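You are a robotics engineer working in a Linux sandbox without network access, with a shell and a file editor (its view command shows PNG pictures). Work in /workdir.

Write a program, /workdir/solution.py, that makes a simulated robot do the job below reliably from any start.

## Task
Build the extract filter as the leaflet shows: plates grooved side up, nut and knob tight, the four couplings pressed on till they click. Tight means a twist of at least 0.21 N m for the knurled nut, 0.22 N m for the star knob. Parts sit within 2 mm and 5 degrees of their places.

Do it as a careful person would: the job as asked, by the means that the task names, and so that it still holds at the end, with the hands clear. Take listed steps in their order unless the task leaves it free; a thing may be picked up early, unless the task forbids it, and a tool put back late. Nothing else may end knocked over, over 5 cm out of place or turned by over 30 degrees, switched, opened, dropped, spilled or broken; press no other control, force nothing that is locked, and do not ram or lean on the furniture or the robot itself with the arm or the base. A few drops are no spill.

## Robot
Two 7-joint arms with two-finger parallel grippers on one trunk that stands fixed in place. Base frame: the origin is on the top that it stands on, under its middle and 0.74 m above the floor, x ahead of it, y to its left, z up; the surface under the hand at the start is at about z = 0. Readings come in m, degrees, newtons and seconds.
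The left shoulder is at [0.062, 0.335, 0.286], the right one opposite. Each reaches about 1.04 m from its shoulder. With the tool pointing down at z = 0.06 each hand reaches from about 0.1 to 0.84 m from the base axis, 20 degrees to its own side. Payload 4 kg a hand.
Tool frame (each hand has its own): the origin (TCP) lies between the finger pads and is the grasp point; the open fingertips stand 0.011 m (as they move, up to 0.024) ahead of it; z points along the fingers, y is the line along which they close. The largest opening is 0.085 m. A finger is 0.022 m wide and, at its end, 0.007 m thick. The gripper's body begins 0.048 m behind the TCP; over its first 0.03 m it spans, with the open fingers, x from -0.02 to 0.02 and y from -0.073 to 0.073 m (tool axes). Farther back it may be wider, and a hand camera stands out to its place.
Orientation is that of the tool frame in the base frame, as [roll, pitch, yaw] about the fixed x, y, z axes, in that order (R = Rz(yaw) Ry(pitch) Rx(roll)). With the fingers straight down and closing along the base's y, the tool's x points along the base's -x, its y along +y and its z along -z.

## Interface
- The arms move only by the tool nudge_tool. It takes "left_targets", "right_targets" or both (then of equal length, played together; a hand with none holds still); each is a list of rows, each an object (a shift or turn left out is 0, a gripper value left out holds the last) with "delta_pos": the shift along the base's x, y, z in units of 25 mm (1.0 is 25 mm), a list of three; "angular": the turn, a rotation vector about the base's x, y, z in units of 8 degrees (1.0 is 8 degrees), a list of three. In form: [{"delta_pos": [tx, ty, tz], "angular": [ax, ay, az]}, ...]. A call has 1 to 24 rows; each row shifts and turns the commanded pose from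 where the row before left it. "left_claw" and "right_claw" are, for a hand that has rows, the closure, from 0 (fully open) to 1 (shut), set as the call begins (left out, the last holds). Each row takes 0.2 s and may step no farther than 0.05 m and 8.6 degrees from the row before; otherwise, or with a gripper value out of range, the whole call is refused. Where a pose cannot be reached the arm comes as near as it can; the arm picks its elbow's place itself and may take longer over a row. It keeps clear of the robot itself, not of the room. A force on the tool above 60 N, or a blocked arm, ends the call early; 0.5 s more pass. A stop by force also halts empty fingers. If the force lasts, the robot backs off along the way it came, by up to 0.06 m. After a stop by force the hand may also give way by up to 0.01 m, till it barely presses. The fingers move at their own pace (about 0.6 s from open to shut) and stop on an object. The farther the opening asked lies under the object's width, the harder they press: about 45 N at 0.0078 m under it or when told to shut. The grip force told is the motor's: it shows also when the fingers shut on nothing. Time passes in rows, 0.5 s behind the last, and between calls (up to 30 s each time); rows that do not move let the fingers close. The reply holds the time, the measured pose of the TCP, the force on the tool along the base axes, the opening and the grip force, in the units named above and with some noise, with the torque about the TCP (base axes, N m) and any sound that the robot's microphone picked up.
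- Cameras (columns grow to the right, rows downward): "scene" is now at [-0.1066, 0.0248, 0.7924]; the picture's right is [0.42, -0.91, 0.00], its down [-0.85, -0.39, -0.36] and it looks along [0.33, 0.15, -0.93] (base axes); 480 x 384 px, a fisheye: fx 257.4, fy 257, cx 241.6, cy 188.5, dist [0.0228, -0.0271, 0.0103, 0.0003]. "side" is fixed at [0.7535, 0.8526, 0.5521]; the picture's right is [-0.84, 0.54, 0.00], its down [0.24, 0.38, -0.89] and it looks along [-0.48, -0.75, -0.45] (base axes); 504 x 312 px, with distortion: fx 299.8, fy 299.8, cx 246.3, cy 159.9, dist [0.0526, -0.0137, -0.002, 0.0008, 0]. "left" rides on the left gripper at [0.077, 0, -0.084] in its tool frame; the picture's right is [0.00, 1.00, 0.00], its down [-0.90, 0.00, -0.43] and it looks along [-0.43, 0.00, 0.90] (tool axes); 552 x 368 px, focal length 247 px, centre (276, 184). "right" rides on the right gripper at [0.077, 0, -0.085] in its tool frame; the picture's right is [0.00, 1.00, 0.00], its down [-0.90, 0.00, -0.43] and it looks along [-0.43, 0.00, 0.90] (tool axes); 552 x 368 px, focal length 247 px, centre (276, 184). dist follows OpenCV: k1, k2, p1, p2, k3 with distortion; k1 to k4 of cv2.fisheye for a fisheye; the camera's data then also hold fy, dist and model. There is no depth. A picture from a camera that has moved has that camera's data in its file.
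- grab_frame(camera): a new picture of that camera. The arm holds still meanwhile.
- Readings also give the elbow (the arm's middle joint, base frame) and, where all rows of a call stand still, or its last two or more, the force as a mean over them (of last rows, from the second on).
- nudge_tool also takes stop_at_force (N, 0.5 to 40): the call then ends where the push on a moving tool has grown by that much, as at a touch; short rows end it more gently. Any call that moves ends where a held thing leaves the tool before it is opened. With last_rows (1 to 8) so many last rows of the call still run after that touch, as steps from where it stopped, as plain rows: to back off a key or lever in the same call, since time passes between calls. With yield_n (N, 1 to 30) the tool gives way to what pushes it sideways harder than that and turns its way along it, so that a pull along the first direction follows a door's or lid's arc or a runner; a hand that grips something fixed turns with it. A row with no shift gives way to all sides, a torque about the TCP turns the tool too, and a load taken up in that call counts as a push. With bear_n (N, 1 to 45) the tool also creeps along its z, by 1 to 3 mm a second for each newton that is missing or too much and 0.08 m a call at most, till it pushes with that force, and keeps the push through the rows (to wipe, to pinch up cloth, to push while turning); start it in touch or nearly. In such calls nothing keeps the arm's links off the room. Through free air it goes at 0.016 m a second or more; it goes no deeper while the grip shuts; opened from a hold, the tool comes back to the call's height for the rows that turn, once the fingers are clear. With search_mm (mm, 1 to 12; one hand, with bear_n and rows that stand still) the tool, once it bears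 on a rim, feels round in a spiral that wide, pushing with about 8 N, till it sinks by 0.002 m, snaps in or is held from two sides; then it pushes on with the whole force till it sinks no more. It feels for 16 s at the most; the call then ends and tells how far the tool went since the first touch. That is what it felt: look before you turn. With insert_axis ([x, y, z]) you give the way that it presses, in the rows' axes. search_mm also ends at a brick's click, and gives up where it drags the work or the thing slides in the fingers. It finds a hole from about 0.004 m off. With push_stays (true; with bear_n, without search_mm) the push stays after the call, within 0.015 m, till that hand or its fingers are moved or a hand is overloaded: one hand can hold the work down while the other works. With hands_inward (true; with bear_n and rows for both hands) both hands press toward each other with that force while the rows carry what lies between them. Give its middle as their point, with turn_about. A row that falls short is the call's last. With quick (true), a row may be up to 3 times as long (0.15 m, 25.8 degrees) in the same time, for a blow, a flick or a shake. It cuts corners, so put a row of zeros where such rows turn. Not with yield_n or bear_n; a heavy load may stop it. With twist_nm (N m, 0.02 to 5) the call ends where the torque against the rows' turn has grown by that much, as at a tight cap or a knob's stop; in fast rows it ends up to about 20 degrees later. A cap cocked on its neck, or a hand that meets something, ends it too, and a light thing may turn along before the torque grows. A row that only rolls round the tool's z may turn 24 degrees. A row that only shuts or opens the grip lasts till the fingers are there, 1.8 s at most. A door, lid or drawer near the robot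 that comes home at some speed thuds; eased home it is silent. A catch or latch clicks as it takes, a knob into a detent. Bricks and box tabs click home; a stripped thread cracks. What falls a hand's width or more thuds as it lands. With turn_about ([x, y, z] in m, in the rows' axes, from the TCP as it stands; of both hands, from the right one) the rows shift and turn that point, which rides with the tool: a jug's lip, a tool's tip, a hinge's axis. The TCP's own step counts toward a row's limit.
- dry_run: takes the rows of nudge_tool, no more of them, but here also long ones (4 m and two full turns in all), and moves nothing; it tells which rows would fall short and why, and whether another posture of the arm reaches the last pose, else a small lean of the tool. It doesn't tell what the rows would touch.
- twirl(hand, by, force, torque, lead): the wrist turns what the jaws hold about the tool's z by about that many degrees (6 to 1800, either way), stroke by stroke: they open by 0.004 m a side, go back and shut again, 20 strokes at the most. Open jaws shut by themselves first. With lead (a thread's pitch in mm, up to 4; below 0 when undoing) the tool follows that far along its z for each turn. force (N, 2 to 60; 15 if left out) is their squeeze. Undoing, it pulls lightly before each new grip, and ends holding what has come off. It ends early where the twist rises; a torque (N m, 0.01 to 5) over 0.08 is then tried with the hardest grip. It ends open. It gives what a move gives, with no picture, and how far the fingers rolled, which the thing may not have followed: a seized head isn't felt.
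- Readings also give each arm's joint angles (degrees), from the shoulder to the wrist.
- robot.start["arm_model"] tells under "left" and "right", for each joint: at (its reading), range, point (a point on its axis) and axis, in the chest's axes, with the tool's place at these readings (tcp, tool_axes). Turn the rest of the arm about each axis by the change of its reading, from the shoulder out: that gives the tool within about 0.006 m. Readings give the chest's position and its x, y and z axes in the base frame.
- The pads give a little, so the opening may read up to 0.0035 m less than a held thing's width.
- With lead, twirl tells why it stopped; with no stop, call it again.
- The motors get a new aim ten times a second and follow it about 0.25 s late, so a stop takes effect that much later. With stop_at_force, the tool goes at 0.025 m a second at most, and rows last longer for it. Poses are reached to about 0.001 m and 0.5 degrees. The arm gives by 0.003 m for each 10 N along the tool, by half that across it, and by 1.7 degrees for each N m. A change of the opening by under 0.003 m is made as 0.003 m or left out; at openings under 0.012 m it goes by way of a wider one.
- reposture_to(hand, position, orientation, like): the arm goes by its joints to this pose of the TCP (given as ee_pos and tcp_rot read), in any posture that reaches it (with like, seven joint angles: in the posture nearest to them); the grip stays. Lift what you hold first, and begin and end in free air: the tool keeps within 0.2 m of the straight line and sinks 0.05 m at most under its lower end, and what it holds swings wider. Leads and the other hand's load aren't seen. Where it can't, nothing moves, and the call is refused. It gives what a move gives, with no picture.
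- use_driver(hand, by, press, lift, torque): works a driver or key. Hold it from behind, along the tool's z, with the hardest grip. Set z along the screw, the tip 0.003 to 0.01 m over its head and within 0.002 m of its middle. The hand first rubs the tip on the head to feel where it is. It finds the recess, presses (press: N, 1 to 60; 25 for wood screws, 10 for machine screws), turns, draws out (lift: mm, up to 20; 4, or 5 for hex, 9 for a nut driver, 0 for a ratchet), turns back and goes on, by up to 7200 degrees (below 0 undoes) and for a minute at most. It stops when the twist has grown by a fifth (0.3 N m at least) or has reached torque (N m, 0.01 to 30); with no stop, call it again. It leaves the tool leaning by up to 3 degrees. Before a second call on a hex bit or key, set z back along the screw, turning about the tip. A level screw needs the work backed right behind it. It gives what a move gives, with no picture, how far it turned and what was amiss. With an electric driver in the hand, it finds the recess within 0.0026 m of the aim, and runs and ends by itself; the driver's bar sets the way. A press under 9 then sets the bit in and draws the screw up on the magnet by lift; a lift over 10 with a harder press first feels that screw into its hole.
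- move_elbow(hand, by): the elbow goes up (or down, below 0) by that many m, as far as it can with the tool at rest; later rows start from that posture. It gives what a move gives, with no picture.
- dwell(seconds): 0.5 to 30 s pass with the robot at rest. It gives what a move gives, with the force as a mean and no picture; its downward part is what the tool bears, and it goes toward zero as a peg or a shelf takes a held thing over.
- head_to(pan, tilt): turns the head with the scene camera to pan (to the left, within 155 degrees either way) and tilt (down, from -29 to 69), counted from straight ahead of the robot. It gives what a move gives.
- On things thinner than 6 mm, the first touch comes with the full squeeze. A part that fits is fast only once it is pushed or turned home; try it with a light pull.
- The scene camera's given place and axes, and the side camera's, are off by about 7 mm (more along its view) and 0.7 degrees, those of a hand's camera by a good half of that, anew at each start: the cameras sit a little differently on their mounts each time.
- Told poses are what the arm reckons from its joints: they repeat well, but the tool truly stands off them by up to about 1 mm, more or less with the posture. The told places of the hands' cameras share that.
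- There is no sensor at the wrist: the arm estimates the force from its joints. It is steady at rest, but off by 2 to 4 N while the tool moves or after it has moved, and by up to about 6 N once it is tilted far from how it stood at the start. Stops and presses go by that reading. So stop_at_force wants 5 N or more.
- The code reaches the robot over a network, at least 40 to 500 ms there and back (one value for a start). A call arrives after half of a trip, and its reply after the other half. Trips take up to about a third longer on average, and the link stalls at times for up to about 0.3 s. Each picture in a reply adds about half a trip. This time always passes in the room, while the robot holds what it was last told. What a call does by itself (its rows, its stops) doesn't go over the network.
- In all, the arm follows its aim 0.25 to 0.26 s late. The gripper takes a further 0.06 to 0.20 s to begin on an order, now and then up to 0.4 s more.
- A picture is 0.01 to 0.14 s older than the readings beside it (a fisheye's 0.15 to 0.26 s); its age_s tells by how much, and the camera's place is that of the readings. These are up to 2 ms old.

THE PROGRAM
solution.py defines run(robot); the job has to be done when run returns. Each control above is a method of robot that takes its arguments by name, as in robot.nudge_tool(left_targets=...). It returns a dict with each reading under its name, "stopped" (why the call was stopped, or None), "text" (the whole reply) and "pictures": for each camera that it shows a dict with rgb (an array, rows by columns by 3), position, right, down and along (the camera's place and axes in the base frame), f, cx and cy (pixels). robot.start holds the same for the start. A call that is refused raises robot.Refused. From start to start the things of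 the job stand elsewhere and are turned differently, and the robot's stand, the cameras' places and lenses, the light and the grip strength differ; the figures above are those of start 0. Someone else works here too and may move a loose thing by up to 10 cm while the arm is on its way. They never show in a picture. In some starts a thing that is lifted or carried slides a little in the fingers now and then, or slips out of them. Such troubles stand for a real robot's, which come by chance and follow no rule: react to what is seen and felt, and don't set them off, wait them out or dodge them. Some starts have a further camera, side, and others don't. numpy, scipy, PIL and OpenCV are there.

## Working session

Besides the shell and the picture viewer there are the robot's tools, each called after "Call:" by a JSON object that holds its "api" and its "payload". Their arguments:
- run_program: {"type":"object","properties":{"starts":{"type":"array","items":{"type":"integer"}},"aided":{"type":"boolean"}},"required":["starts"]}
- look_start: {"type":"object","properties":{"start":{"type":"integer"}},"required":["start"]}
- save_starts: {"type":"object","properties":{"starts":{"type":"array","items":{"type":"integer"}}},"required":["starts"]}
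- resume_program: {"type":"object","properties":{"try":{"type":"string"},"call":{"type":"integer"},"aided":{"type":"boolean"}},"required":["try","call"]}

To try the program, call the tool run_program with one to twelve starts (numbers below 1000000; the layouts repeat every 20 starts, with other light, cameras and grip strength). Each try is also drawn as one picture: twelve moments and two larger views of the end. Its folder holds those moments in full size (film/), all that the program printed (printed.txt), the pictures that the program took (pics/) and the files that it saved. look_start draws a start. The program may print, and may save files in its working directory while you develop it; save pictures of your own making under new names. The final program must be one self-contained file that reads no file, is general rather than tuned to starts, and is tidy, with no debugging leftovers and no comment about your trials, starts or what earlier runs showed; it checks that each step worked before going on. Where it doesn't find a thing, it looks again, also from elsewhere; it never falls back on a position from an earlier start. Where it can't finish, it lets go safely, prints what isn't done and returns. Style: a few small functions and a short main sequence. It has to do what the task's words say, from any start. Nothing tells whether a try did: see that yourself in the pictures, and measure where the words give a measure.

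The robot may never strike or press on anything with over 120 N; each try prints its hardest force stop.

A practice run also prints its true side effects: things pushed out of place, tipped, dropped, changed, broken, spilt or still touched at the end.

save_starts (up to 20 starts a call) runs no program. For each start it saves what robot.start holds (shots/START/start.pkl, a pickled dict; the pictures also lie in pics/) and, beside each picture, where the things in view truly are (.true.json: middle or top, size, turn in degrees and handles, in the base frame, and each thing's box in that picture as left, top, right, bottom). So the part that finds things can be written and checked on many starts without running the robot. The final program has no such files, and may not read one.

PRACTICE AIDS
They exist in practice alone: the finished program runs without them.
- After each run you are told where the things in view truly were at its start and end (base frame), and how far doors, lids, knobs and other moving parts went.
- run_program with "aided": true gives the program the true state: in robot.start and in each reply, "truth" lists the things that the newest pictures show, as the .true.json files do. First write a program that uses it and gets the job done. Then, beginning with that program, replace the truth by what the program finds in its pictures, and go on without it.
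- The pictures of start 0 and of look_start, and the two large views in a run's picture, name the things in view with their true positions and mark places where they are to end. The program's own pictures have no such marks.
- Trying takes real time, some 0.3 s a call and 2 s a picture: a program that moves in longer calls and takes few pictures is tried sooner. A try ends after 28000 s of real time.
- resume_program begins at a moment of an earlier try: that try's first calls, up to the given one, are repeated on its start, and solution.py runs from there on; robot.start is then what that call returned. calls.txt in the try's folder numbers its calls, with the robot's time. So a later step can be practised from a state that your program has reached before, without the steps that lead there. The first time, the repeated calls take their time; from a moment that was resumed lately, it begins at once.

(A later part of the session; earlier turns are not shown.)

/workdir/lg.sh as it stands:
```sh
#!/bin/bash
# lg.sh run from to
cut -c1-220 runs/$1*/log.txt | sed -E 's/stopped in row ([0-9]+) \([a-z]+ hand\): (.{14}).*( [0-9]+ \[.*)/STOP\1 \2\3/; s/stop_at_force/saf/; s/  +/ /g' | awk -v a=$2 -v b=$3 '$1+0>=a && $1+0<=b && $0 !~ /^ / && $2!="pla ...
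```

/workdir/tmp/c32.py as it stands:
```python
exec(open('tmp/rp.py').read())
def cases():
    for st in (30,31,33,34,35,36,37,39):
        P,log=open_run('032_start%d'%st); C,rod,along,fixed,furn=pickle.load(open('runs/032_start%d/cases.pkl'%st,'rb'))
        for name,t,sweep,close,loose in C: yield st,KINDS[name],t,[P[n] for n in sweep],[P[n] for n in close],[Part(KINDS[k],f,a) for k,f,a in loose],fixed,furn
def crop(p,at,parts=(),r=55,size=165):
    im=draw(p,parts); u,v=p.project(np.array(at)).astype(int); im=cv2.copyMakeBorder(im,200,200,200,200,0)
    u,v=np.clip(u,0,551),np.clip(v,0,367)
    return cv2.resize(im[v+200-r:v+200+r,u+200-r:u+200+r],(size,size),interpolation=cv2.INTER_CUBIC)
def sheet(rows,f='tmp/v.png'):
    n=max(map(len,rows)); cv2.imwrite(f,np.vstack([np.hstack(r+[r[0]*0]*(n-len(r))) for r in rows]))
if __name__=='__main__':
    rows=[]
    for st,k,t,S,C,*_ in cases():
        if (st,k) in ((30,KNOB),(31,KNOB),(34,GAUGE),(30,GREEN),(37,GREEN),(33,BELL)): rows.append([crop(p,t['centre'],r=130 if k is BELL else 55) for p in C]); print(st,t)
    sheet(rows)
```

```bash
cd /workdir; cat src/e_steps.py
```

```text
# ---------------------------------------------------------------- taking parts up and setting them down

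GAPE = 0.012  # how much wider than a part the fingers open


def lean_of(part, axes):
    """The hand's tilt once the part, taken in this attitude, stands upright."""
    x, _, z = part.axis @ axes
    return round(np.degrees(np.arctan2(x, -z)))


def grip_position(part, axes):
    """The TCP that puts the lowest corner of the fingertips at the part's grip."""
    corner = part.foot + part.kind.tips * part.axis
    if not part.upright():
        corner[2] = max(corner[2] - 0.009, part.bottom() + 0.002)
    return corner - axes @ [-0.011 * np.clip(axes[2, 0] / 0.25, -1, 1), 0, tip_reach(part.kind.width)]


def placing(table, hand, seated, lean):
    """Ease and attitude of the best way to hold a part in its seat at that lean."""
    boxes = table.boxes(hand, seated)
    ways = [(hand.ease(grip_position(seated, axes), axes, seated.kind.width + GAPE, boxes), axes)
            for axes in (facing(yaw, lean) for yaw in range(-180, 180, 10))]
    return max(ways, key=lambda way: way[0] + 15 * (way[0] > 5) * np.allclose(way[1], hand.rod_axes))


def taking(table, parts, ease_after=None):
    """Ease, hand, part and attitude of the best way to take one of these parts, given the ease of each hand's leans."""
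    ways = []
    for hand, part in itertools.product(table.hands, parts):
        boxes = table.boxes(hand, part)
        yaws = range(-180, 180, 10) if abs(part.axis[2]) > 0.99 else part.kind.yaws
        for yaw, tilt in itertools.product(yaws, part.kind.tilts):
            axes = facing(yaw + bearing(part.axis), tilt)
            after = ease_after(hand, lean_of(part, axes)) if ease_after else (20 if part.kind in KIT else 14) - abs(tilt) / 5
            if after > 0:
                ease = hand.ease(grip_position(part, axes), axes, part.kind.width + GAPE, boxes)
                across = max(0, -hand.mirror * part.foot[1] - 0.1)
                failures = sum(other is hand and angle_between(axes, tried) < 25 for other, tried in table.failed)
                ways.append((min(ease, after) + 0.05 * ease - 20 * across - 5 * failures, hand, part, axes))
    return max(ways, key=lambda way: way[0], default=(-np.inf,) * 4)


def grip(hand, kind):
    """Closes the fingers on a part; on a soft one only as far as it takes to feel it."""
    for overlap in (0.0012, 0.0018, 0.0024) if kind.soft else (0.01,):
        hand.open(kind.width - overlap)
        if 1 < hand.squeeze < (10 if kind.soft else np.inf) and not hand.reply["stopped"]:
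            return
        hand.open(kind.width + GAPE)
    raise Setback(f"the fingers got no hold on the {kind.name}")


def sight(picture, part):
    """The part as this picture from above shows it."""
    seen = fit(picture, part, 0.008)
    if seen.match < 0.45:
        require(is_there(picture, part), f"the {part.kind.name} is not where it was")
        return part
    return fit(picture, laid_out(picture, part.kind, seen.middle())) if part.kind.lies else seen


def take(table, hand, part, axes):
    """Looks at the part from above, takes it and lifts it. A tumbled part has just been seen from all sides."""
    kind = part.kind
    table.failed.append((hand, axes))
    hand.open(kind.width + GAPE)
    table.go(hand, grip_position(part, axes) + 0.07 * UP, axes)
    seen = part if part.tumbled() else sight(hand.look(), part)
    axes = turn("Z", bearing(seen.axis) - bearing(part.axis)) @ axes
    for back in (0,) if seen.upright() else (0, 0.008):  # the arm will not go close to the robot's own posts
        position = grip_position(seen, axes) - back * heading(bearing(axes[:, 2]))
        if hand.approach(position + 0.03 * UP, axes):
            hand.approach(position, axes)
        if hand.is_at(position, axes):
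            break
    require(np.linalg.norm(hand.position - position) < 0.003, f"the hand did not get down to the {kind.name}")
    require(part.tumbled() or is_there(hand.look(), seen), f"the {kind.name} has moved")
    grip(hand, kind)
    table.loose = [other for other in table.loose if apart(other, part) > 0.005]
    hand.hold(seen)
    square = hand.load.axis * (Y if abs(hand.load.axis[1]) > 0.5 else 1 - Y)  # the fingers square and centre it
    hand.load.axis = square / np.linalg.norm(square)
    hand.load.foot[1] = -kind.tips * hand.load.axis[1]
    hand.taken_with = axes
    hand.check_grip()
    hand.rise(0.04)
    table.failed.pop()


def let_go(hand):
    kind, hand.load = hand.load.kind, None
    hand.open(kind.width + GAPE)
    hand.rise(0.06)


def set_down(table, hand, ease_after=None):
    """Puts the held part on a free spot, if asked on the one where it is then taken best."""
    spots = np.array([[x, y, 0, 0] for x in np.arange(0.2, 0.46, 0.04) for y in np.arange(-0.4, 0.41, 0.04)])
    room = distances(table.boxes(hand), spots).min(axis=1) + 0.1 * hand.mirror * spots[:, 1]
    ways = []
    for place, yaw in itertools.product(spots[np.argsort(-room)[:30:3], :3], range(0, 360, 30)):
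        axes = turn("Z", yaw) @ hand.taken_with
        part = hand.load.turned(axes)
        position = place - at_height(part.middle(), part.bottom())
        part = replace(part.moved(position), kind=KINDS[part.kind.name])
        ease = min(hand.ease(position, axes, part.kind.width + GAPE, table.boxes(hand)),
                   2000 * (distances(table.boxes(hand), np.array([[*place, part.radius()]])).min() - 0.01))
        if ease > 0 and ease_after and (yaw % 90 == 0 or not part.upright()):
            ease = np.clip(taking(table, [part], ease_after)[0], -20, ease) + 100
        ways.append((ease, position, axes, part))
    _, position, axes, part = max(ways, key=lambda way: way[0])
    table.go(hand, position + 0.04 * UP, axes)
    hand.approach(position)
    let_go(hand)
    table.loose.append(part)


def taking_anyhow(table, parts):
    """The best way to take one of these parts only to move it: lying ones also by their ends, tails by their barbs."""
    kind = parts[0].kind
    by_ends = replace(kind, width=kind.height, tips=kind.height / 2, yaws=(90, -90), tilts=(0, 30, -30, 40, -40, 50, -50))
    by_barb = replace(kind, width=0.009, tips=0.038, tilts=(0,))
    grips = [by_ends] * (kind.height + GAPE < WIDEST) + [by_barb] * kind.lies
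    return taking(table, parts + [replace(part, kind=grip) for part in parts if abs(part.axis[2]) < 0.5 for grip in grips])


def make_room(table):
    """Moves aside the parts that the growing filter would hem in."""
    later = copy(table)
    later.loose = [Part(kind, port_seat(table, table.rod, kind)) for kind in (GAUGE, CAP)]
    later.fixed = table.fixed + bell_boxes(table)
    for part in list(table.loose):
        if np.linalg.norm(part.foot - table.rod) < 0.15 and taking_anyhow(later, [part])[0] < EASY + 2:
            ease, hand, *way = taking_anyhow(table, [part])
            if ease > 0:
                take(table, hand, *way)
                set_down(table, hand, lambda _, lean: 20 * (lean in part.kind.leans))


def fetch(table, seated):
    """Takes up a part in a grip that suits its seat, moving it first if it lies awkwardly; gives the hand."""
    kind = seated.kind
    eases = {(hand, lean): placing(table, hand, seated, lean)[0] for hand in table.hands for lean in kind.leans}

    def ease_after(hand, lean):
        return min(eases.get((hand, lean), 0), 12 if lean == kind.leans[0] or kind.lies else 7)

    for _ in range(3):
        parts = [part for part in table.loose if part.kind is kind]
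        require(parts, f"no {kind.name} is to be seen")
        direct = taking(table, parts, ease_after)
        anyhow = direct if direct[0] > EASY or kind is PAD else taking_anyhow(table, parts)
        require(anyhow[0] > OUT_OF_REACH, f"the {kind.name} is out of reach")
        if direct[0] > min(EASY, anyhow[0] - 3):
            take(table, *direct[1:])
            return direct[1]
        take(table, *anyhow[1:])
        set_down(table, anyhow[1], ease_after)
    raise Setback(f"there is no room to take the {kind.name}")


# ---------------------------------------------------------------- fitting them

def line_up(table, hand, seat, height):
    """Brings the held part upright over its seat, going by how the camera shows it in the fingers."""
    kind = hand.load.kind
    axes = placing(table, hand, Part(kind, seat), min(kind.leans, key=lambda lean: abs(lean - lean_of(hand.load, np.eye(3)))))[1]
    table.go(hand, at_height(seat, height + 0.02) - axes @ hand.load.foot, axes)
    seen = fit(hand.look(), hand.held(), 0.006, level=False)
    if seen.match > 0.35:
        hand.hold(seen)
    hand.move(at_height(seat, height + 0.012) - axes @ hand.load.foot, axes)


def lower(hand, seat, ledges):
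    """Lowers the held part over the rod, slowly past each ledge, and feels for the hole where it catches."""
    stages = [stage for ledge in ledges for stage in ((ledge + 0.008, 0.045), (ledge + 0.005, 0.002),
                                                      (ledge + 0.002, 0.002), (ledge - 0.004, 0.001))]
    for height, step in stages + [(seat[2], 0.045)] * 2:
        if hand.held().foot[2] > height + 0.0015 and not hand.carry(at_height(seat, height), step):
            if hand.held().foot[2] > seat[2] + 0.002:
                hand.feel(8)
                seat = at_height(hand.held().foot, seat[2])
    return hand.held().foot[2] < seat[2] + 0.004


def bring_to_rod(table, kind, height):
    """Fetches a part and lines it up over the rod; gives the hand and the seat."""
    hand = fetch(table, Part(kind, at_height(table.rod, height)))
    seat = at_height(hand.rod, height - min(0, kind.tips - 0.001))
    line_up(table, hand, seat, ROD_TIP)
    return hand, seat


def slide_on(table, kind, height, ledges):
    hand, seat = bring_to_rod(table, kind, height)
    require(lower(hand, seat, ledges), f"the {kind.name} did not go down to its place")
    return hand


def push_down(hand, disc):
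    """Follows a disc down the rod with the fingertips, till they feel it in its seat."""
    hand.load = None
    hand.open(0.07)
    hand.rise(0.025)
    hand.open(0.04)
    position = grip_position(replace(disc, kind=replace(disc.kind, width=0.04, tips=disc.kind.height)), hand.axes)
    hand.approach(position + 0.005 * UP)
    hand.approach(position - 0.008 * UP, step=0.001)
    seated = abs(hand.position[2] - position[2]) < 0.0028
    hand.move(at_height(hand.position, ROD_TIP))
    require(seated, f"the {disc.kind.name} is not in its seat")


def stack(table, kind):
    height = STACK_SEAT + sum(done.height for done in KIT[:len(KIT) - len(table.to_do)])
    table.fixed.append(box(table.rod, height, kind.width / 2))
    if kind is PAD and all(part.kind is not PAD for part in table.loose):
        let_go(slide_on(table, STRAY_PAD, SHOULDER - 0.009, (SHOULDER,)))  # any deeper, the rod would meet the palm
        return
    hand, seat = bring_to_rod(table, kind, height + 0.001)
    with suppress(Setback):  # a disc that leaves the fingers now stays on the rod
        if lower(hand, seat, (SHOULDER,)):
            let_go(hand)
            return
    require(not hand.load or hand.held().foot[2] < SHOULDER - 0.006, f"the {kind.name} did not pass the rod's shoulder")
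    push_down(hand, Part(kind, at_height(seat, height)))


def start_thread(hand):
    """Feels for the thread and turns the held part a little; tells whether a light pull then finds it fast."""
    above = hand.position + 0.002 * UP, hand.axes
    hand.feel(8)
    hand.play([{"angular": list(hand.axes[:, 2] * 20 / 8)}] * 3, bear_n=6)
    turned = hand.position, hand.axes
    hand.move(hand.position + 0.005 * UP, step=0.001, stop_at_force=12)
    fast = hand.position[2] < turned[0][2] + 0.001
    hand.move(*(turned if fast else above))
    return fast


def tighten(hand):
    """Screws the held part down till the twist rises."""
    kind, turned = hand.load.kind, 0
    hand.load, start = None, hand.position
    for _ in range(6):
        hand.read(hand.robot.twirl(hand=hand.side, by=1080, lead=1, torque=0.34))
        turned += hand.reply.get("fingers rolled", 0)
        if hand.reply["stopped"]:
            break
        hand.move(at_height(hand.position, start[2] - min(0.004, turned / 500000)), stop_at_force=TOUCH)
    tight = "twist" in str(hand.reply["stopped"]) and turned > 360
    hand.rise(0.08)
    require(tight, f"the {kind.name} did not get tight")


def screw_nut(table, kind):
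    hand = slide_on(table, kind, SHOULDER - 0.004, (SHOULDER,))
    if not any(start_thread(hand) for _ in range(3)) or hand.held().foot[2] < SHOULDER - 0.008:
        # It looks alike from both sides, but takes the thread only from one.
        hand.move(at_height(hand.position, ROD_TIP + 0.05))
        set_down(table, hand)
        stand_up(table, turn_up(table, table.loose.pop().upended()))
        raise Setback("the nut did not take the thread")
    tighten(hand)


def bell_boxes(table):
    return [box(table.rod, 0.15, BELL.circles[0][0]), box(table.rod, 0.2, 0.02)]


def set_bell(table, kind):
    let_go(slide_on(table, kind, BASE_TOP, ()))
    table.fixed += bell_boxes(table)


def set_washer(table, kind):
    height = BASE_TOP + BELL.height
    hand = slide_on(table, kind, height + 0.001, (ROD_TIP,))
    let_go(hand)
    require(fit(hand.look(), Part(kind, at_height(hand.rod, height)), 0.008).match > 0.3, "the washer is not on the bell")


def screw_knob(table, kind):
    hand = slide_on(table, kind, ROD_TIP - 0.002, ())
    require(any(start_thread(hand) for _ in range(3)), "the knob did not take the thread")
    tighten(hand)


def port_seat(table, rod, kind):
    return at_height(rod + PORTS[kind] * table.along, PORT_SEAT)


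def click_home(table, hand, seated):
    """Presses on a coupling with the fingertips, a little harder each time; tells whether it clicked.

    A tail is pressed on its shoulder, astride the barb, so that the press also sets it straight.
    """
    gap, height = (0.0135, 0.024) if seated.kind.lies else (0, seated.kind.height)
    top = Part(replace(FINGERTIPS, width=2 * gap), seated.foot + height * UP)
    _, axes = max((placing(table, hand, top, lean) for lean in (0, 15, -15, 30)), key=lambda way: min(way[0], 8))
    position = grip_position(top, axes)
    hand.open(3 * gap)
    table.go(hand, position + 0.04 * UP, axes)
    hand.approach(position + 0.014 * UP, axes)
    hand.open(gap)
    for _ in range(20):
        if "snap" in hand.sounds or hand.force[2] > 50 or hand.position[2] < position[2] - 0.006:
            break
        shift = at_height((position - hand.position) / 3, -0.003)
        hand.play([{"delta_pos": list(shift / 3 / 0.025)}] * 3)
    hand.open(2 * gap)
    hand.rise(0.08)
    return "snap" in hand.sounds


def press_on(table, kind):
    """Sets a coupling on its spigot and presses it till it clicks."""
    hand = fetch(table, Part(kind, port_seat(table, table.rod, kind)))
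    seated = Part(kind, port_seat(table, hand.rod, kind))
    line_up(table, hand, seated.foot, SPIGOT_TOP)
    hand.sounds = ""
    hand.carry(at_height(seated.foot, SPIGOT_TOP + 0.003))
    hand.carry(seated.foot + 0.004 * UP, 0.002)
    for _ in range(2):
        if hand.held().foot[2] > SPIGOT_TOP - 0.004:
            hand.feel(10)
    require(hand.held().foot[2] < SPIGOT_TOP - 0.002, f"the {kind.name} did not go onto its spigot")
    let_go(hand)
    table.fixed.append(part_box(seated))
    require("snap" in hand.sounds or any(click_home(table, hand, seated) for _ in range(3)), f"the {kind.name} did not click")


STEPS = {**dict.fromkeys(STACK, stack), NUT: screw_nut, BELL: set_bell, WASHER: set_washer, KNOB: screw_knob,
         **dict.fromkeys(PORTS, press_on)}


def clear_hands(table):
    """Sets down whatever a hand still holds and parks both."""
    for hand in table.hands:
        if not hand.load:
            hand.open(hand.opening + GAPE)
        if hand.position[2] < 0.3:
            hand.move(hand.position + 0.08 * UP, stop_at_force=20)
        table.park(hand)
        if hand.load:
            set_down(table, hand)
            table.park(hand)
        hand.open(WIDEST)


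def righting(_, lean):
    """What a grip at that lean is worth: most if the hand can then turn the part upright, little if hardly at all."""
    return np.interp(abs(lean - 10), [0, 50, 51, 135, 136], [13, 12, 4, 3, 0.5])


def turn_up(table, part):
    """Takes a fallen part, turns it as far toward upright as the hand can and sets it down; gives it as it was let go."""
    if part.axis[2] < -0.9:
        part = Part(replace(part.kind, tips=0.003, width=2 * part.kind.circles[0][0]), part.foot, -UP)
    direct = taking(table, [part], righting)
    ease, hand, *way = direct if direct[0] > 0 else taking_anyhow(table, [part])
    require(ease > OUT_OF_REACH, f"the fallen {part.kind.name} is out of reach")
    take(table, hand, *way)
    if not hand.load.axis[1]:
        hand.taken_with = facing(0, np.clip(lean_of(hand.load, np.eye(3)), -40, 60))
    set_down(table, hand, None if hand.load.turned(hand.taken_with).upright() else righting)
    return table.loose.pop()


def stand_up(table, guess):
    """Looks closely at a part and turns it up till it stands as it should; tells whether it then does."""
    for _ in range(5):
        part = table.look_closely(replace(guess, kind=fallen(guess.kind)))
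        if part.match < 0.45:
            break
        if part.upright():
            table.note(Part(KINDS[part.kind.name], part.foot))
            return True
        guess = turn_up(table, part)
    return False


def recover(table, kind):
    """Seeks a part that has strayed at the likeliest places that are left."""
    places = [part.middle() for part in gather(table.overview, [kind], table.taken_up())] + clues(table.overview, kind)
    for _ in range(3):
        ruled_out = table.taken_up() + [box(place, 0, 0.03) for sought, place in table.searched if sought is kind]
        places = [place for place in places if abs(place - table.rod)[0] < 0.4 and abs(place - table.rod)[1] < 0.58
                  and not beneath(ruled_out, place).any()]
        if not places or stand_up(table, standing(fallen(kind), places[0])):
            return
        table.searched.append((kind, places[0]))


def look_again(table):
    """Checks where the loose parts are, and searches for those that have left their places."""
    pictures = table.sweep()
    table.loose = [part for part in table.loose if not part.tumbled() and has_stayed(pictures, part)]
    for picture in pictures:
        picture.veil(table.taken_up())
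    for tail in gather(pictures, [kind for kind in table.missing() if kind.lies], table.taken_up()):
        table.note(tail.moved(TRAY_TOP * UP))
    for kind in sorted(table.missing(), key=lambda kind: -kind.height):
        if not kind.lies:
            recover(table, kind)


def persist(table, step, *arguments):
    """Does a step; after a setback it looks at the table anew and begins again. Tells whether it was done."""
    table.failed, table.searched = [], []
    for attempt in range(8):
        try:
            if attempt:
                clear_hands(table)
                if table.along is not None and step is not clear_hands:
                    look_again(table)
            step(table, *arguments)
            return True
        except (Setback, table.hands[0].robot.Refused) as setback:
            print("Setback:", setback)
    return False


def run(robot):
    table = Table(robot)
    if persist(table, Table.get_bearings):
        persist(table, make_room)
        while table.to_do and persist(table, STEPS[table.to_do[0]], table.to_do[0]):
            table.to_do.pop(0)
    persist(table, clear_hands)
    if table.to_do:
        print("Not fitted:", ", ".join(kind.name for kind in table.to_do))
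```

```bash
cd /workdir; cat dev/log.py dev/drop.py sh.sh dv.py lk.py; ls runs | tail -14; ls runs/037_start58 | head -20
```

```text
# ---- development logging
np.set_printoptions(suppress=True, precision=4, linewidth=200)
import time as _time
_LOG = open('log.txt', 'w'); _N = [0]; _QUIET = False
def _log(*a): print(_N[0], *a, file=_LOG, flush=True)
def _wrap(owner, name, show):
    f = getattr(owner, name) if not isinstance(owner, dict) else owner[name]
    def g(*a, **k):
        r = f(*a, **k)
        try:
            s = show(r, *a, **k)
            if s: _log(name, *s)
        except Exception as e: _log(name, 'LOGERR', e)
        return r
    owner.__setitem__(name, g) if isinstance(owner, dict) else setattr(owner, name, g)
def _yt(ax): return 'yaw %d tilt %d' % (bearing(ax[:, 1]) - 90, np.degrees(np.arctan2(ax[2, 0], -ax[2, 2])))
def _st(h):
    r = h.reply; s = h.side
    return [s[0], r['time_s'], h.position, _yt(h.axes), 'F', r[s + '_contact_force'], 'op', h.opening, r[s + '_finger_force'], ('foot %s' % h.held().foot) if h.load else '', str(r['stopped'] or '')[:60], r.get('heard', '')]
_wrap(Hand, 'play', lambda r, h, rows, **k: _st(h) + [len(rows), list(k)])
_wrap(Hand, 'reposture', lambda r, h, *a: _st(h) + [h.joints])
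_wrap(Hand, 'travel', lambda r, h, p, ax, b: [h.joints, h.posture(p, ax)[0].round()])
_re = Hand.raise_elbow
def _raise(h):
    j, t, p = h.joints, h.reply['time_s'], h.position; _re(h)
    if h.reply['time_s'] != t: _log('elbow', h.side[0], j.round(), h.joints.round(), h.posture(h.position, h.axes)[0].round(), '%.1fs' % (h.reply['time_s'] - t), ((h.position - p) * 1000).round(), h.reply['stopped'])
Hand.raise_elbow = _raise
_G = globals()
_wrap(_G, 'taking', lambda r, t, parts, e=None: [round(r[0], 1)] + ([r[1].side, r[2].kind.name, r[2].foot, _yt(r[3])] if np.isfinite(r[0]) else []))
_wrap(_G, 'placing', lambda r, t, h, s, l: [h.side, round(r[0], 1), _yt(r[1])])
_wrap(_G, 'calibrate', lambda r, h, *a: [h.side, h.mount[:3] * 1000, np.degrees(h.mount[3:]), bearing(r)])
_wrap(Table, 'sight_rod', lambda r, t, h, p: [h.side, h.rod])
_wrap(_G, 'gather', lambda r, *a: ['\n   %s %s %d %.2f' % (p.kind.name, p.foot, bearing(p.axis), p.match) for p in r])
_wrap(Table, 'take_stock', lambda r, t, p: ['rod', t.rod, 'edge %.3f' % (t.furniture[0][1] + .5), 'leaflet', np.array(t.furniture[2])[:4]])
_wrap(Table, 'look_closely', lambda r, t, g: [r.kind.name, g.middle(), '=>', r.middle(), r.axis, round(r.match, 2)])
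_wrap(_G, 'start_thread', lambda r, h: [r, h.joints[6]])
_wrap(_G, 'has_stayed', lambda r, P, p: [] if r else [p.kind.name, p.foot, 'GONE'])
_fit = fit
def fit(picture, part, *a, **k):
    import sys
    r = _fit(picture, part, *a, **k); who = sys._getframe(1).f_code.co_name
    if who not in ('spot', 'calibrate', '<listcomp>', '<genexpr>'):
        _log('fit', who, part.kind.name, r.foot, 'shift mm', ((r.foot - part.foot) * 1000).round(1), 'match %.2f' % r.match)
        im = picture.rgb[:, :, ::-1].copy(); cv2.polylines(im, [(picture.outline(r) * 16).astype('i4')], True, (255, 0, 255), 1, cv2.LINE_AA, 4)
        cv2.imwrite('fit_%03d.jpg' % _N[0], im)
    return r
_run = run
def run(robot):
    class Counting:
        def __getattr__(s, n):
            f = getattr(robot, n)
            if n in ('start', 'Refused'): return f
            def g(**k):
                _N[0] += 1; r = f(**k)
                if n == 'twirl': _log('twirl', r.get('fingers rolled'), r['stopped'], r[k['hand'] + '_ee_pos'], r.get('heard', ''))
                return r
            return g
    _print = print
    def p(*a, **k):
        if 'file' not in k: (_QUIET and a[0] == 'Setback:') or _print(_N[0], *a); _print(_N[0], '!!!', *a, file=_LOG, flush=True)
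        else: _print(*a, **k)
    _G['print'] = p
    _run(Counting())
_persist = persist
def persist(table, step, *a):
    ok = _persist(table, step, *a)
    if not ok: print('SKIPPED', a[0].name if a else step.__name__)
    return ok or bool(a)


_STEP = [None]; _DONE = set(); _TRUTH = {}; _rng = np.random.default_rng(5); _D = open('drops.txt', 'w')
def _d(*a): print(_N[0], *a, file=_D, flush=True)
_travel = Hand.travel
def _dtravel(self, position, axes, boxes):
    if self.load and _STEP[0] is not None and _STEP[0] not in _DONE and self.load.kind.name in _KINDS:
        _DONE.add(_STEP[0]); _KINDS.discard(self.load.kind.name); rows = self.rows(self.route(position, axes, boxes, 0)); kind = self.load.kind
        k = int(_rng.integers(0, max(1, min(_KMAX, int(len(rows) * .7) - 3))))
        if k: self.play(rows[:k])
        h = self.held().foot; self.load = None
        self.play(rows[k:k + 3], **{self.side + '_claw': 1 - (kind.width + .006) / WIDEST})
        self.open(kind.width - .01); _d('DROP', kind.name, h.round(3)); _TRUTH['wait'] = kind.name
        raise Setback('test drop ' + kind.name)
    return _travel(self, position, axes, boxes)
Hand.travel = _dtravel
_KINDS = {k.name for k in (NUT, BELL, KNOB, GAUGE, CAP, BLUE_TAIL)}; _KMAX = 12
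_persist2 = persist
def persist(table, step, *a):
    _STEP[0] = len(table.to_do) if a else None
    if not _DONE: _G['_rng'] = np.random.default_rng(int(abs(table.hands[0].position[0]) * 1e4) + (int(table.rod[0] * 1e5) if table.rod is not None else 0))
    n = _N[0]; ok = _persist(table, step, *a)
    if a: _d('STEP', a[0].name, 'ok' if ok else 'FAILED', 'calls', _N[0] - n)
    return ok or bool(a)
def _look(self):
    r = self.robot.grab_frame(camera=self.side)
    def walk(t):
        if isinstance(t, dict):
            if 'name' in t and 'centre' in t: _TRUTH.setdefault('now', {})[(t['name'], tuple(t['centre']))] = _TRUTH.setdefault('seen', {})[(t['name'], tuple(t['centre']))] = t
            else: walk(list(t.values()))
        elif isinstance(t, (list, tuple)):
            for x in t: walk(x)
    walk(r.get('truth'))
    return Picture(r['pictures'][self.side], self)
Hand.look = _look
_closely = Table.look_closely
def _dclosely(self, guess):
    kind, place = guess.kind, guess.middle()
    _TRUTH['now'] = {}; n = _N[0]; p = _closely(self, guess)
    near = [(k[0], k[1], t.get('tilt')) for k, t in _TRUTH['now'].items() if np.linalg.norm((place - k[1])[:2]) < .045]
    _d('  LOOK', n, kind.name, p.middle().round(3), 'tilt %d match %.2f' % (np.degrees(np.arccos(np.clip(p.axis[2], -1, 1))), p.match), near[:3])
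    return p
Table.look_closely = _dclosely
_again = look_again
def look_again(table):
    _TRUTH['now'] = {}; _TRUTH['seen'] = {}; _again(table); _d('  AGAIN missing', [k.name for k in table.missing()], sorted({(k[0], tuple(np.round(k[1], 2).tolist()), t.get('tilt')) for k, t in _TRUTH['seen'].items() if any(m.name.split()[-1] in k[0] for m in table.missing()) and k[1][2] < .05})[:3])
_QUIET = True
#!/bin/bash
# sh.sh run start from to
./lg.sh $1_start$2 $3 $4 | grep -v ' taking ' | sed -E "s/ play / /; s/yaw (-?[0-9]+) tilt (-?[0-9]+)/\1\/\2/; s/\['[a-z]+_claw'\]/claw/; s/'bear_n', 'search_mm', 'insert_axis'/feel/; s/ \[\]$//" | cut -c1-${W:-150}; echo
# dv.py run start name : the drops.txt block of a step + setbacks
import sys,re
d='runs/%s_start%s'%(sys.argv[1],sys.argv[2]); L=open(d+'/drops.txt').read().split('\n'); sb=[l for l in open(d+'/log.txt') if '!!!' in l and 'test drop' not in l]
cur=[]; n0=0; mx=int(sys.argv[4]) if len(sys.argv)>4 else 12
for l in L+['99999 STEP end FAILED']:
    if not l: continue
    cur.append(l)
    if ' STEP ' in l:
        n=int(l.split()[0])
        if sys.argv[3] in l and ('FAILED' in l or len(sys.argv)>5):
            B=sorted(cur+[s.strip() for s in sb if n0<int(s.split()[0])<=n],key=lambda x:int(x.split()[0])); print('==',sys.argv[2])
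            for b in B[:mx]: print(re.sub(r'\s+',' ',b).replace('!!! Setback: ','! ').replace('AGAIN missing','miss')[:170])
        cur=[]; n0=n
# lk.py run  start:call[:r] ... : crops of the close-ups of the look_closely that ended at that call
exec(open('tmp/c32.py').read().split("def cases")[0]); exec('def crop'+open('tmp/c32.py').read().split("def crop")[1].split("if __name__")[0])
rows=[]; cache={}
for a in sys.argv[2:]:
    st,n,*r=a.split(':'); n=int(n)
    if st not in cache: cache[st]=open_run('%s_start%s'%(sys.argv[1],st))
    P,log=cache[st]; m=re.search(r'\n%d look_closely (.*?) \[(.*?)\] => \[(.*?)\] \[(.*?)\] (\S+)'%n,log); f=lambda s:np.array(s.split(),float)
    n0=int(re.search(r'\n?%d +LOOK (\d+)'%n,open('runs/%s_start%s/drops.txt'%(sys.argv[1],st)).read())[1])
    k=fallen(KINDS[m[1]]); q=Part(k,np.zeros(3),f(m[4])); q=q.moved(f(m[3])-q.middle())
    rows.append([crop(P[i],f(m[3]),[q] if j==0 else [],r=int(r[0]) if r else 40,size=160) for j,i in enumerate(i for i in sorted(P) if n0<i<=n)])
sheet(rows)
036_start36
036_start38
037_start41
037_start43
037_start45
037_start46
037_start47
037_start49
037_start50
037_start52
037_start54
037_start56
037_start57
037_start58
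calls.txt
drops.txt
film
film.png
fit_039.jpg
fit_061.jpg
fit_064.jpg
fit_067.jpg
fit_072.jpg
fit_087.jpg
fit_090.jpg
fit_095.jpg
fit_114.jpg
fit_117.jpg
fit_122.jpg
fit_1271.jpg
fit_1274.jpg
fit_1354.jpg
fit_1357.jpg
fit_1363.jpg
```

```bash
cd /workdir; W=170 ./sh.sh 037 58 140 200
```

```text
140 r 328.9 [0.2624 0.35 0.1032] -39/50 F [-0.4, 0.3, -1.2] op 0.0703 0.0 18
140 travel [ 45. 67.9 -23.3 54.2 -33.4 60.9 103.5] [ 54. 65. -0. 55. -55. 68. 112.]
141 fit sight filter pad [0.2583 0.3539 0.017 ] shift mm [ 0.7 -0.8 0. ] match 1.00
142 r 331.7 [0.2654 0.349 0.0644] -40/50 F [1.8, -0.2, 0.3] op 0.0703 0.1 1 ['saf']
143 r 333.7 [0.2647 0.3489 0.0342] -39/49 F [-2.0, -0.3, -1.7] op 0.0703 0.1 1 ['saf']
144 fit is_there filter pad [0.258 0.354 0.0171] shift mm [-0.3 0.1 0.1] match 1.00
145 r 335.9 [0.2648 0.3489 0.0346] -39/49 F [-1.9, 0.0, -1.5] op 0.0578 48.6 1 claw
146 r 336.9 [0.2646 0.3483 0.0742] -39/49 F [-1.9, 0.5, 0.1] op 0.0578 48.6 foot [0.2583 0.3535 0.0566] 1
147 r 341.1 [0.248 0.0578 0.2503] -10/50 F [0.4, -1.3, 0.0] op 0.0578 48.3 foot [0.2399 0.0592 0.2327] 17
148 r 343.2 [0.2491 0.0572 0.2162] -9/50 F [-2.0, 0.4, 1.3] op 0.0578 47.8 foot [0.2408 0.0586 0.1987] 1 ['saf']
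148 travel [ 23.3 47.2 -29.2 80.4 -20.7 85.7 127.6] [ 39. 43. -0. 82. -36. 93. 141.]
149 fit line_up filter pad [0.2398 0.0576 0.1989] shift mm [-1. -1. 0.2] match 0.69
150 r 344.6 [0.2503 0.0589 0.209 ] -9/49 F [-1.3, -0.9, 2.6] op 0.0578 48.3 foot [0.2412 0.0594 0.1916] 1
151 r 347.7 [0.2495 0.0589 0.15 ] -9/50 F [0.6, -2.2, 1.4] op 0.0578 48.1 foot [0.2404 0.0594 0.1326] 2 ['saf']
152 r 348.9 [0.2497 0.059 0.1478] -9/49 F [0.6, -1.5, 0.8] op 0.0578 48.6 foot [0.2406 0.0595 0.1304] 2 ['saf']
153 r 350.0 [0.2493 0.0582 0.1438] -9/49 F [-1.1, -3.9, 0.6] op 0.0578 48.1 foot [0.2402 0.0587 0.1264] 2 ['saf']
154 r 352.0 [0.2494 0.0582 0.1385] -9/49 F [-1.4, -0.7, -0.3] op 0.0578 48.2 foot [0.2403 0.0587 0.1211] 6 ['saf']
155 r 353.8 [0.2494 0.0584 0.1219] -9/49 F [-0.3, -0.4, 2.2] op 0.0578 48.2 foot [0.2403 0.0589 0.1045] STOP1 the force on t 2 ['saf']
156 r 366.6 [0.2484 0.0585 0.1154] -8/46 F [-0.9, -2.5, 1.1] op 0.0568 45.2 foot [0.2405 0.0585 0.0974] STOP2 it sank and be 2 [feel]
157 r 367.8 [0.2486 0.0587 0.1147] -8/45 F [0.6, -1.6, 1.9] op 0.0568 44.2 foot [0.2408 0.0587 0.0967] STOP1 the force on t 1 ['saf']
158 r 377.8 [0.2467 0.0585 0.1016] -8/37 F [-1.3, -2.4, 0.4] op 0.0568 44.5 foot [0.2415 0.0581 0.0827] STOP2 it sank and be 2 [feel]
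159 r 379.1 [0.2468 0.0586 0.1016] -8/37 F [-1.3, -2.3, 0.2] op 0.0703 0.0 1 claw
160 r 380.1 [0.2463 0.0585 0.1272] -8/37 F [-1.8, -1.7, -0.4] op 0.0703 0.1 1
161 r 381.5 [0.2463 0.0587 0.1269] -8/37 F [-1.8, -1.6, -0.4] op 0.0403 0.1 1 claw
162 r 383.6 [0.2464 0.0585 0.1004] -8/37 F [-1.8, 0.3, 1.7] op 0.0403 0.1 STOP1 the force on t 1 ['saf']
163 r 384.9 [0.2468 0.0586 0.1002] -8/36 F [-1.9, -2.2, 0.9] op 0.0403 0.0 STOP1 the force on t 1 ['saf']
164 r 386.9 [0.246 0.0587 0.0997] -8/36 F [-2.4, -3.4, 4.5] op 0.0403 0.1 STOP6 the force on t 20 ['saf']
165 r 388.8 [0.2462 0.0586 0.0992] -9/36 F [-1.6, -0.6, 2.5] op 0.0403 0.0 STOP6 the force on t 20 ['saf']
166 r 390.1 [0.2463 0.0585 0.1789] -8/37 F [-1.4, -1.6, 0.3] op 0.0403 0.0 2
166 !!! Setback: the filter pad is not in its seat
167 l 391.5 [0.3402 0.5588 0.3993] 89/12 F [-0.4, 1.0, -1.1] op 0.0828 0.0 1 claw
168 l 392.5 [0.3402 0.5588 0.3993] 89/12 F [-0.5, 1.1, -1.1] op 0.0828 0.0 1 claw
169 r 393.8 [0.2459 0.058 0.1785] -8/37 F [-1.9, -1.3, 0.0] op 0.0525 0.1 1 claw
170 r 397.8 [0.2458 0.058 0.2588] -8/37 F [0.3, 0.1, -1.1] op 0.0525 0.0 2 ['saf']
171 r 402.6 [ 0.326 -0.4596 0.3815] -79/14 F [0.7, 0.5, -0.8] op 0.0525 0.1 20
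172 r 404.2 [ 0.3398 -0.5605 0.3991] -89/12 F [-1.5, -2.1, -0.8] op 0.0525 0.0 4
172 travel [-40.5 12.6 8.4 76.5 -10. 100.1 138. ] [-46. 13. -0. 76. -8. 100. 136.]
173 r 405.5 [ 0.3396 -0.56 0.3999] -89/12 F [0.0, -2.1, -1.5] op 0.0851 0.1 1 claw
174 l 408.1 [0.2201 0.4998 0.38 ] -269/11 F [-0.5, 0.8, 0.1] op 0.0828 0.1 9
174 travel [-32.3 -5. 21.2 98.8 -5.2 95.5 143.1] [-56. -4. 0. 98. -7. 96. 146.]
176 l 411.9 [0.5004 0.4499 0.3803] 89/11 F [0.5, 0.1, -1.6] op 0.0828 0.0 13
176 travel [-18. 22.7 8. 65.7 -13.7 96.9 114.7] [-23. 23. 0. 66. -11. 96. 112.]
178 l 415.1 [0.4585 0.1996 0.3795] -269/12 F [-0.1, 1.2, -1.4] op 0.0828 0.0 10
178 travel [ 6.1 12.4 -4.1 80.3 -11. 85.1 80.3] [ 9. 13. 0. 80. -12. 86. 81.]
180 l 418.1 [0.2608 0.2008 0.3804] -270/12 F [0.5, 3.3, -0.6] op 0.0828 0.0 9
180 travel [ 7.9 -14.2 -6.6 106. -13.4 85.2 76.4] [ 18. -14. 0. 106. -11. 84. 73.]
182 l 421.2 [0.3595 0.0195 0.3805] -270/12 F [-0.4, 1.0, 0.4] op 0.0828 0.0 10
182 travel [ 22.6 11.2 -20.7 82.5 -5.1 78.7 48. ] [39. 10. 0. 83. -9. 79. 52.]
184 l 425.6 [0.2813 0.396 0.3947] 89/9 F [1.6, -0.2, 0.7] op 0.0828 0.1 16
185 l 427.8 [0.3395 0.5601 0.3993] -269/11 F [0.5, 0.0, 0.8] op 0.0828 0.0 7
185 travel [-19.9 13.3 35.8 77.5 -14.7 101.2 143.6] [-46. 13. 0. 76. -8. 100. 136.]
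186 r 430.4 [ 0.22 -0.4995 0.3799] -89/12 F [-1.4, -0.8, -1.7] op 0.0851 0.1 9
186 travel [-43.5 -4.6 11.4 98.7 -6.2 95.6 144.9] [-56. -4. -0. 98. -7. 96. 146.]
188 r 434.3 [ 0.5005 -0.4497 0.3793] -90/11 F [-0.8, -1.6, -0.2] op 0.0851 0.0 13
188 travel [-23.9 23. -2.1 65.4 -10.1 96.2 111. ] [-23. 23. -0. 66. -11. 96. 112.]
190 r 437.5 [ 0.4597 -0.2 0.3799] -89/11 F [-0.7, -2.3, 0.4] op 0.0851 0.1 10
190 travel [ -0.4 13.3 -13.1 79.4 -8.3 85.4 78.2] [ 9. 13. -0. 80. -12. 86. 81.]
192 r 440.5 [ 0.2602 -0.2007 0.3803] -90/12 F [-2.1, -2.6, 0.1] op 0.0851 0.2 9
192 travel [ -0.2 -14.7 -12.2 106.1 -14.9 85.6 79. ] [ 18. -14. -0. 106. -11. 84. 73.]
194 r 443.9 [ 0.36 -0.0195 0.3798] -89/12 F [1.1, 0.7, -0.2] op 0.0851 0.1 11
194 travel [ 17.4 12.1 -27.5 82.2 -3.5 78.7 46.7] [39. 10. -0. 83. -9. 79. 52.]
195 has_stayed bell [ 0.3486 -0.0327 0. ] GONE
195 gather 
196 r 449.3 [ 0.2807 -0.3966 0.3947] -89/9 F [-1.5, -0.5, -0.7] op 0.0851 0.1 16
197 r 451.4 [ 0.3403 -0.5595 0.3998] -90/12 F [-2.1, -0.4, -0.7] op 0.0851 0.1 7
197 travel [-25. 13.1 28.9 77. -13.7 101.2 142.2] [-46. 13. -0. 76. -8. 100. 136.]
198 l 455.1 [0.3283 0.4937 0.3789] -249/8 F [0.5, 0.9, 0.0] op 0.0828 0.1 14
199 l 458.8 [0.2756 0.3621 0.3162] -190/-10 F [0.0, 0.1, 1.5] op 0.0828 0.1 14
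200 l 462.4 [0.3086 0.2363 0.2423] -121/0 F [-1.0, 1.5, -0.1] op 0.0828 0.1 14
```

```bash
cd /workdir; ls runs/037_start58/pics | head -80 | tr '\n' ' '; cat runs/037_start58/drops.txt | head -20 | cut -c1-150; sed -n 150,170p runs/037_start58/calls.txt | cut -c1-260; cat mont.py crop.py
```

```text
000_left.json 000_left.png 000_right.json 000_right.png 000_scene.json 000_scene.png 000_side.json 000_side.png 013_left.json 013_left.png 015_left.json 015_left.png 018_left.json 018_left.png 024_right.json 024_right.png 027_right.json 027_right.png 029_right.json 029_right.png 032_right.json 032_right.png 037_right.json 037_right.png 045_right.json 045_right.png 048_right.json 048_right.png 051_right.json 051_right.png 064_left.json 064_left.png 069_left.json 069_left.png 076_left.json 076_left.png 078_left.json 078_left.png 080_left.json 080_left.png 085_left.json 085_left.png 089_left.json 089_left.png 095_left.json 095_left.png 1001_right.json 1001_right.png 1005_right.json 1005_right.png 1009_right.json 1009_right.png 1014_right.json 1014_right.png 1019_right.json 1019_right.png 1043_right.json 1043_right.png 1046_right.json 1046_right.png 1052_right.json 1052_right.png 1065_right.json 1065_right.png 1068_right.json 1068_right.png 1081_left.json 1081_left.png 1083_left.json 1083_left.png 1085_left.json 1085_left.png 1087_left.json 1087_left.png 1089_left.json 1089_left.png 1093_right.json 1093_right.png 1095_right.json 1095_right.png 80 STEP green plate ok calls 19
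111 STEP filter pad ok calls 31
138 STEP orange plate ok calls 27
217   LOOK 195 bell [0.337 0.036 0.092] tilt 0 match 0.88 [('filter bell', (0.338, 0.036, 0.068), 0)]
235   LOOK 217 stray filter pad [0.184 0.403 0.023] tilt 42 match 0.55 []
281   LOOK 256 stray filter pad [ 0.319 -0.162  0.002] tilt 0 match 0.99 [('filter pad', (0.318, -0.161, 0.002), 0)]
281   AGAIN missing ['filter pad'] [('filter pad', (0.18, 0.4, 0.02), 0), ('filter pad', (0.19, 0.49, 0.02), 0), ('filter pad', (0.24, 0.06, 0.05), 0)
305 STEP filter pad ok calls 167
336 STEP green plate ok calls 31
363 STEP filter pad ok calls 27
409 STEP orange plate ok calls 46
430 STEP filter pad ok calls 21
478 STEP green plate ok calls 48
576   LOOK 553 stray filter pad [ 0.421 -0.065  0.029] tilt 84 match 0.47 []
625   LOOK 598 stray filter pad [ 0.255 -0.082  0.032] tilt 87 match 0.52 []
696   LOOK 675 stray filter pad [0.443 0.276 0.032] tilt 59 match 0.32 []
722   LOOK 696 stray filter pad [ 0.421 -0.06   0.029] tilt 83 match 0.47 []
772   LOOK 744 stray filter pad [ 0.227 -0.082  0.029] tilt 87 match 0.55 []
839   LOOK 812 stray filter pad [ 0.286 -0.059  0.028] tilt 73 match 0.39 []
869   LOOK 839 stray filter pad [ 0.423 -0.062  0.029] tilt 78 match 0.45 []
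150 344.6 s nudge_tool
151 347.7 s nudge_tool
152 348.9 s nudge_tool
153 350.0 s nudge_tool
154 352.0 s nudge_tool
155 353.8 s nudge_tool
156 366.6 s nudge_tool
157 367.8 s nudge_tool
158 377.8 s nudge_tool
159 379.1 s nudge_tool
160 380.1 s nudge_tool
161 381.5 s nudge_tool
162 383.6 s nudge_tool
163 384.9 s nudge_tool
164 386.9 s nudge_tool
165 388.8 s nudge_tool
166 390.1 s nudge_tool
167 391.5 s nudge_tool
168 392.5 s nudge_tool
169 393.8 s nudge_tool
170 397.8 s nudge_tool
import sys,cv2,numpy as np
# usage: mont.py out cols scale rot files...
out,cols,sc,rot=sys.argv[1],int(sys.argv[2]),float(sys.argv[3]),int(sys.argv[4])
ims=[]
for f in sys.argv[5:]:
    a=cv2.imread(f)
    if rot: a=a[::-1,::-1]
    a=cv2.resize(a,None,fx=sc,fy=sc,interpolation=cv2.INTER_CUBIC)
    cv2.putText(a,f.split('/')[-1][:-4],(4,16),0,0.55,(0,255,255),1,cv2.LINE_AA)
    ims.append(a)
H=max(i.shape[0] for i in ims);W=max(i.shape[1] for i in ims)
ims=[np.pad(i,((0,H-i.shape[0]),(0,W-i.shape[1]),(0,0))) for i in ims]
while len(ims)%cols: ims.append(ims[0]*0)
cv2.imwrite(out,np.vstack([np.hstack(ims[i:i+cols]) for i in range(0,len(ims),cols)]))
import sys,cv2,numpy as np
# usage: crop.py out cols scale x0 y0 x1 y1 files...
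out,cols,sc=sys.argv[1],int(sys.argv[2]),float(sys.argv[3]); x0,y0,x1,y1=map(int,sys.argv[4:8]); ims=[]
for f in sys.argv[8:]:
    a=cv2.resize(cv2.imread(f)[y0:y1,x0:x1],None,fx=sc,fy=sc,interpolation=cv2.INTER_CUBIC)
    cv2.putText(a,f.split('/')[-1][:-4],(4,16),0,0.55,(0,255,255),1,cv2.LINE_AA); ims.append(a)
while len(ims)%cols: ims.append(ims[0]*0)
cv2.imwrite(out,np.vstack([np.hstack(ims[i:i+cols]) for i in range(0,len(ims),cols)]))
```

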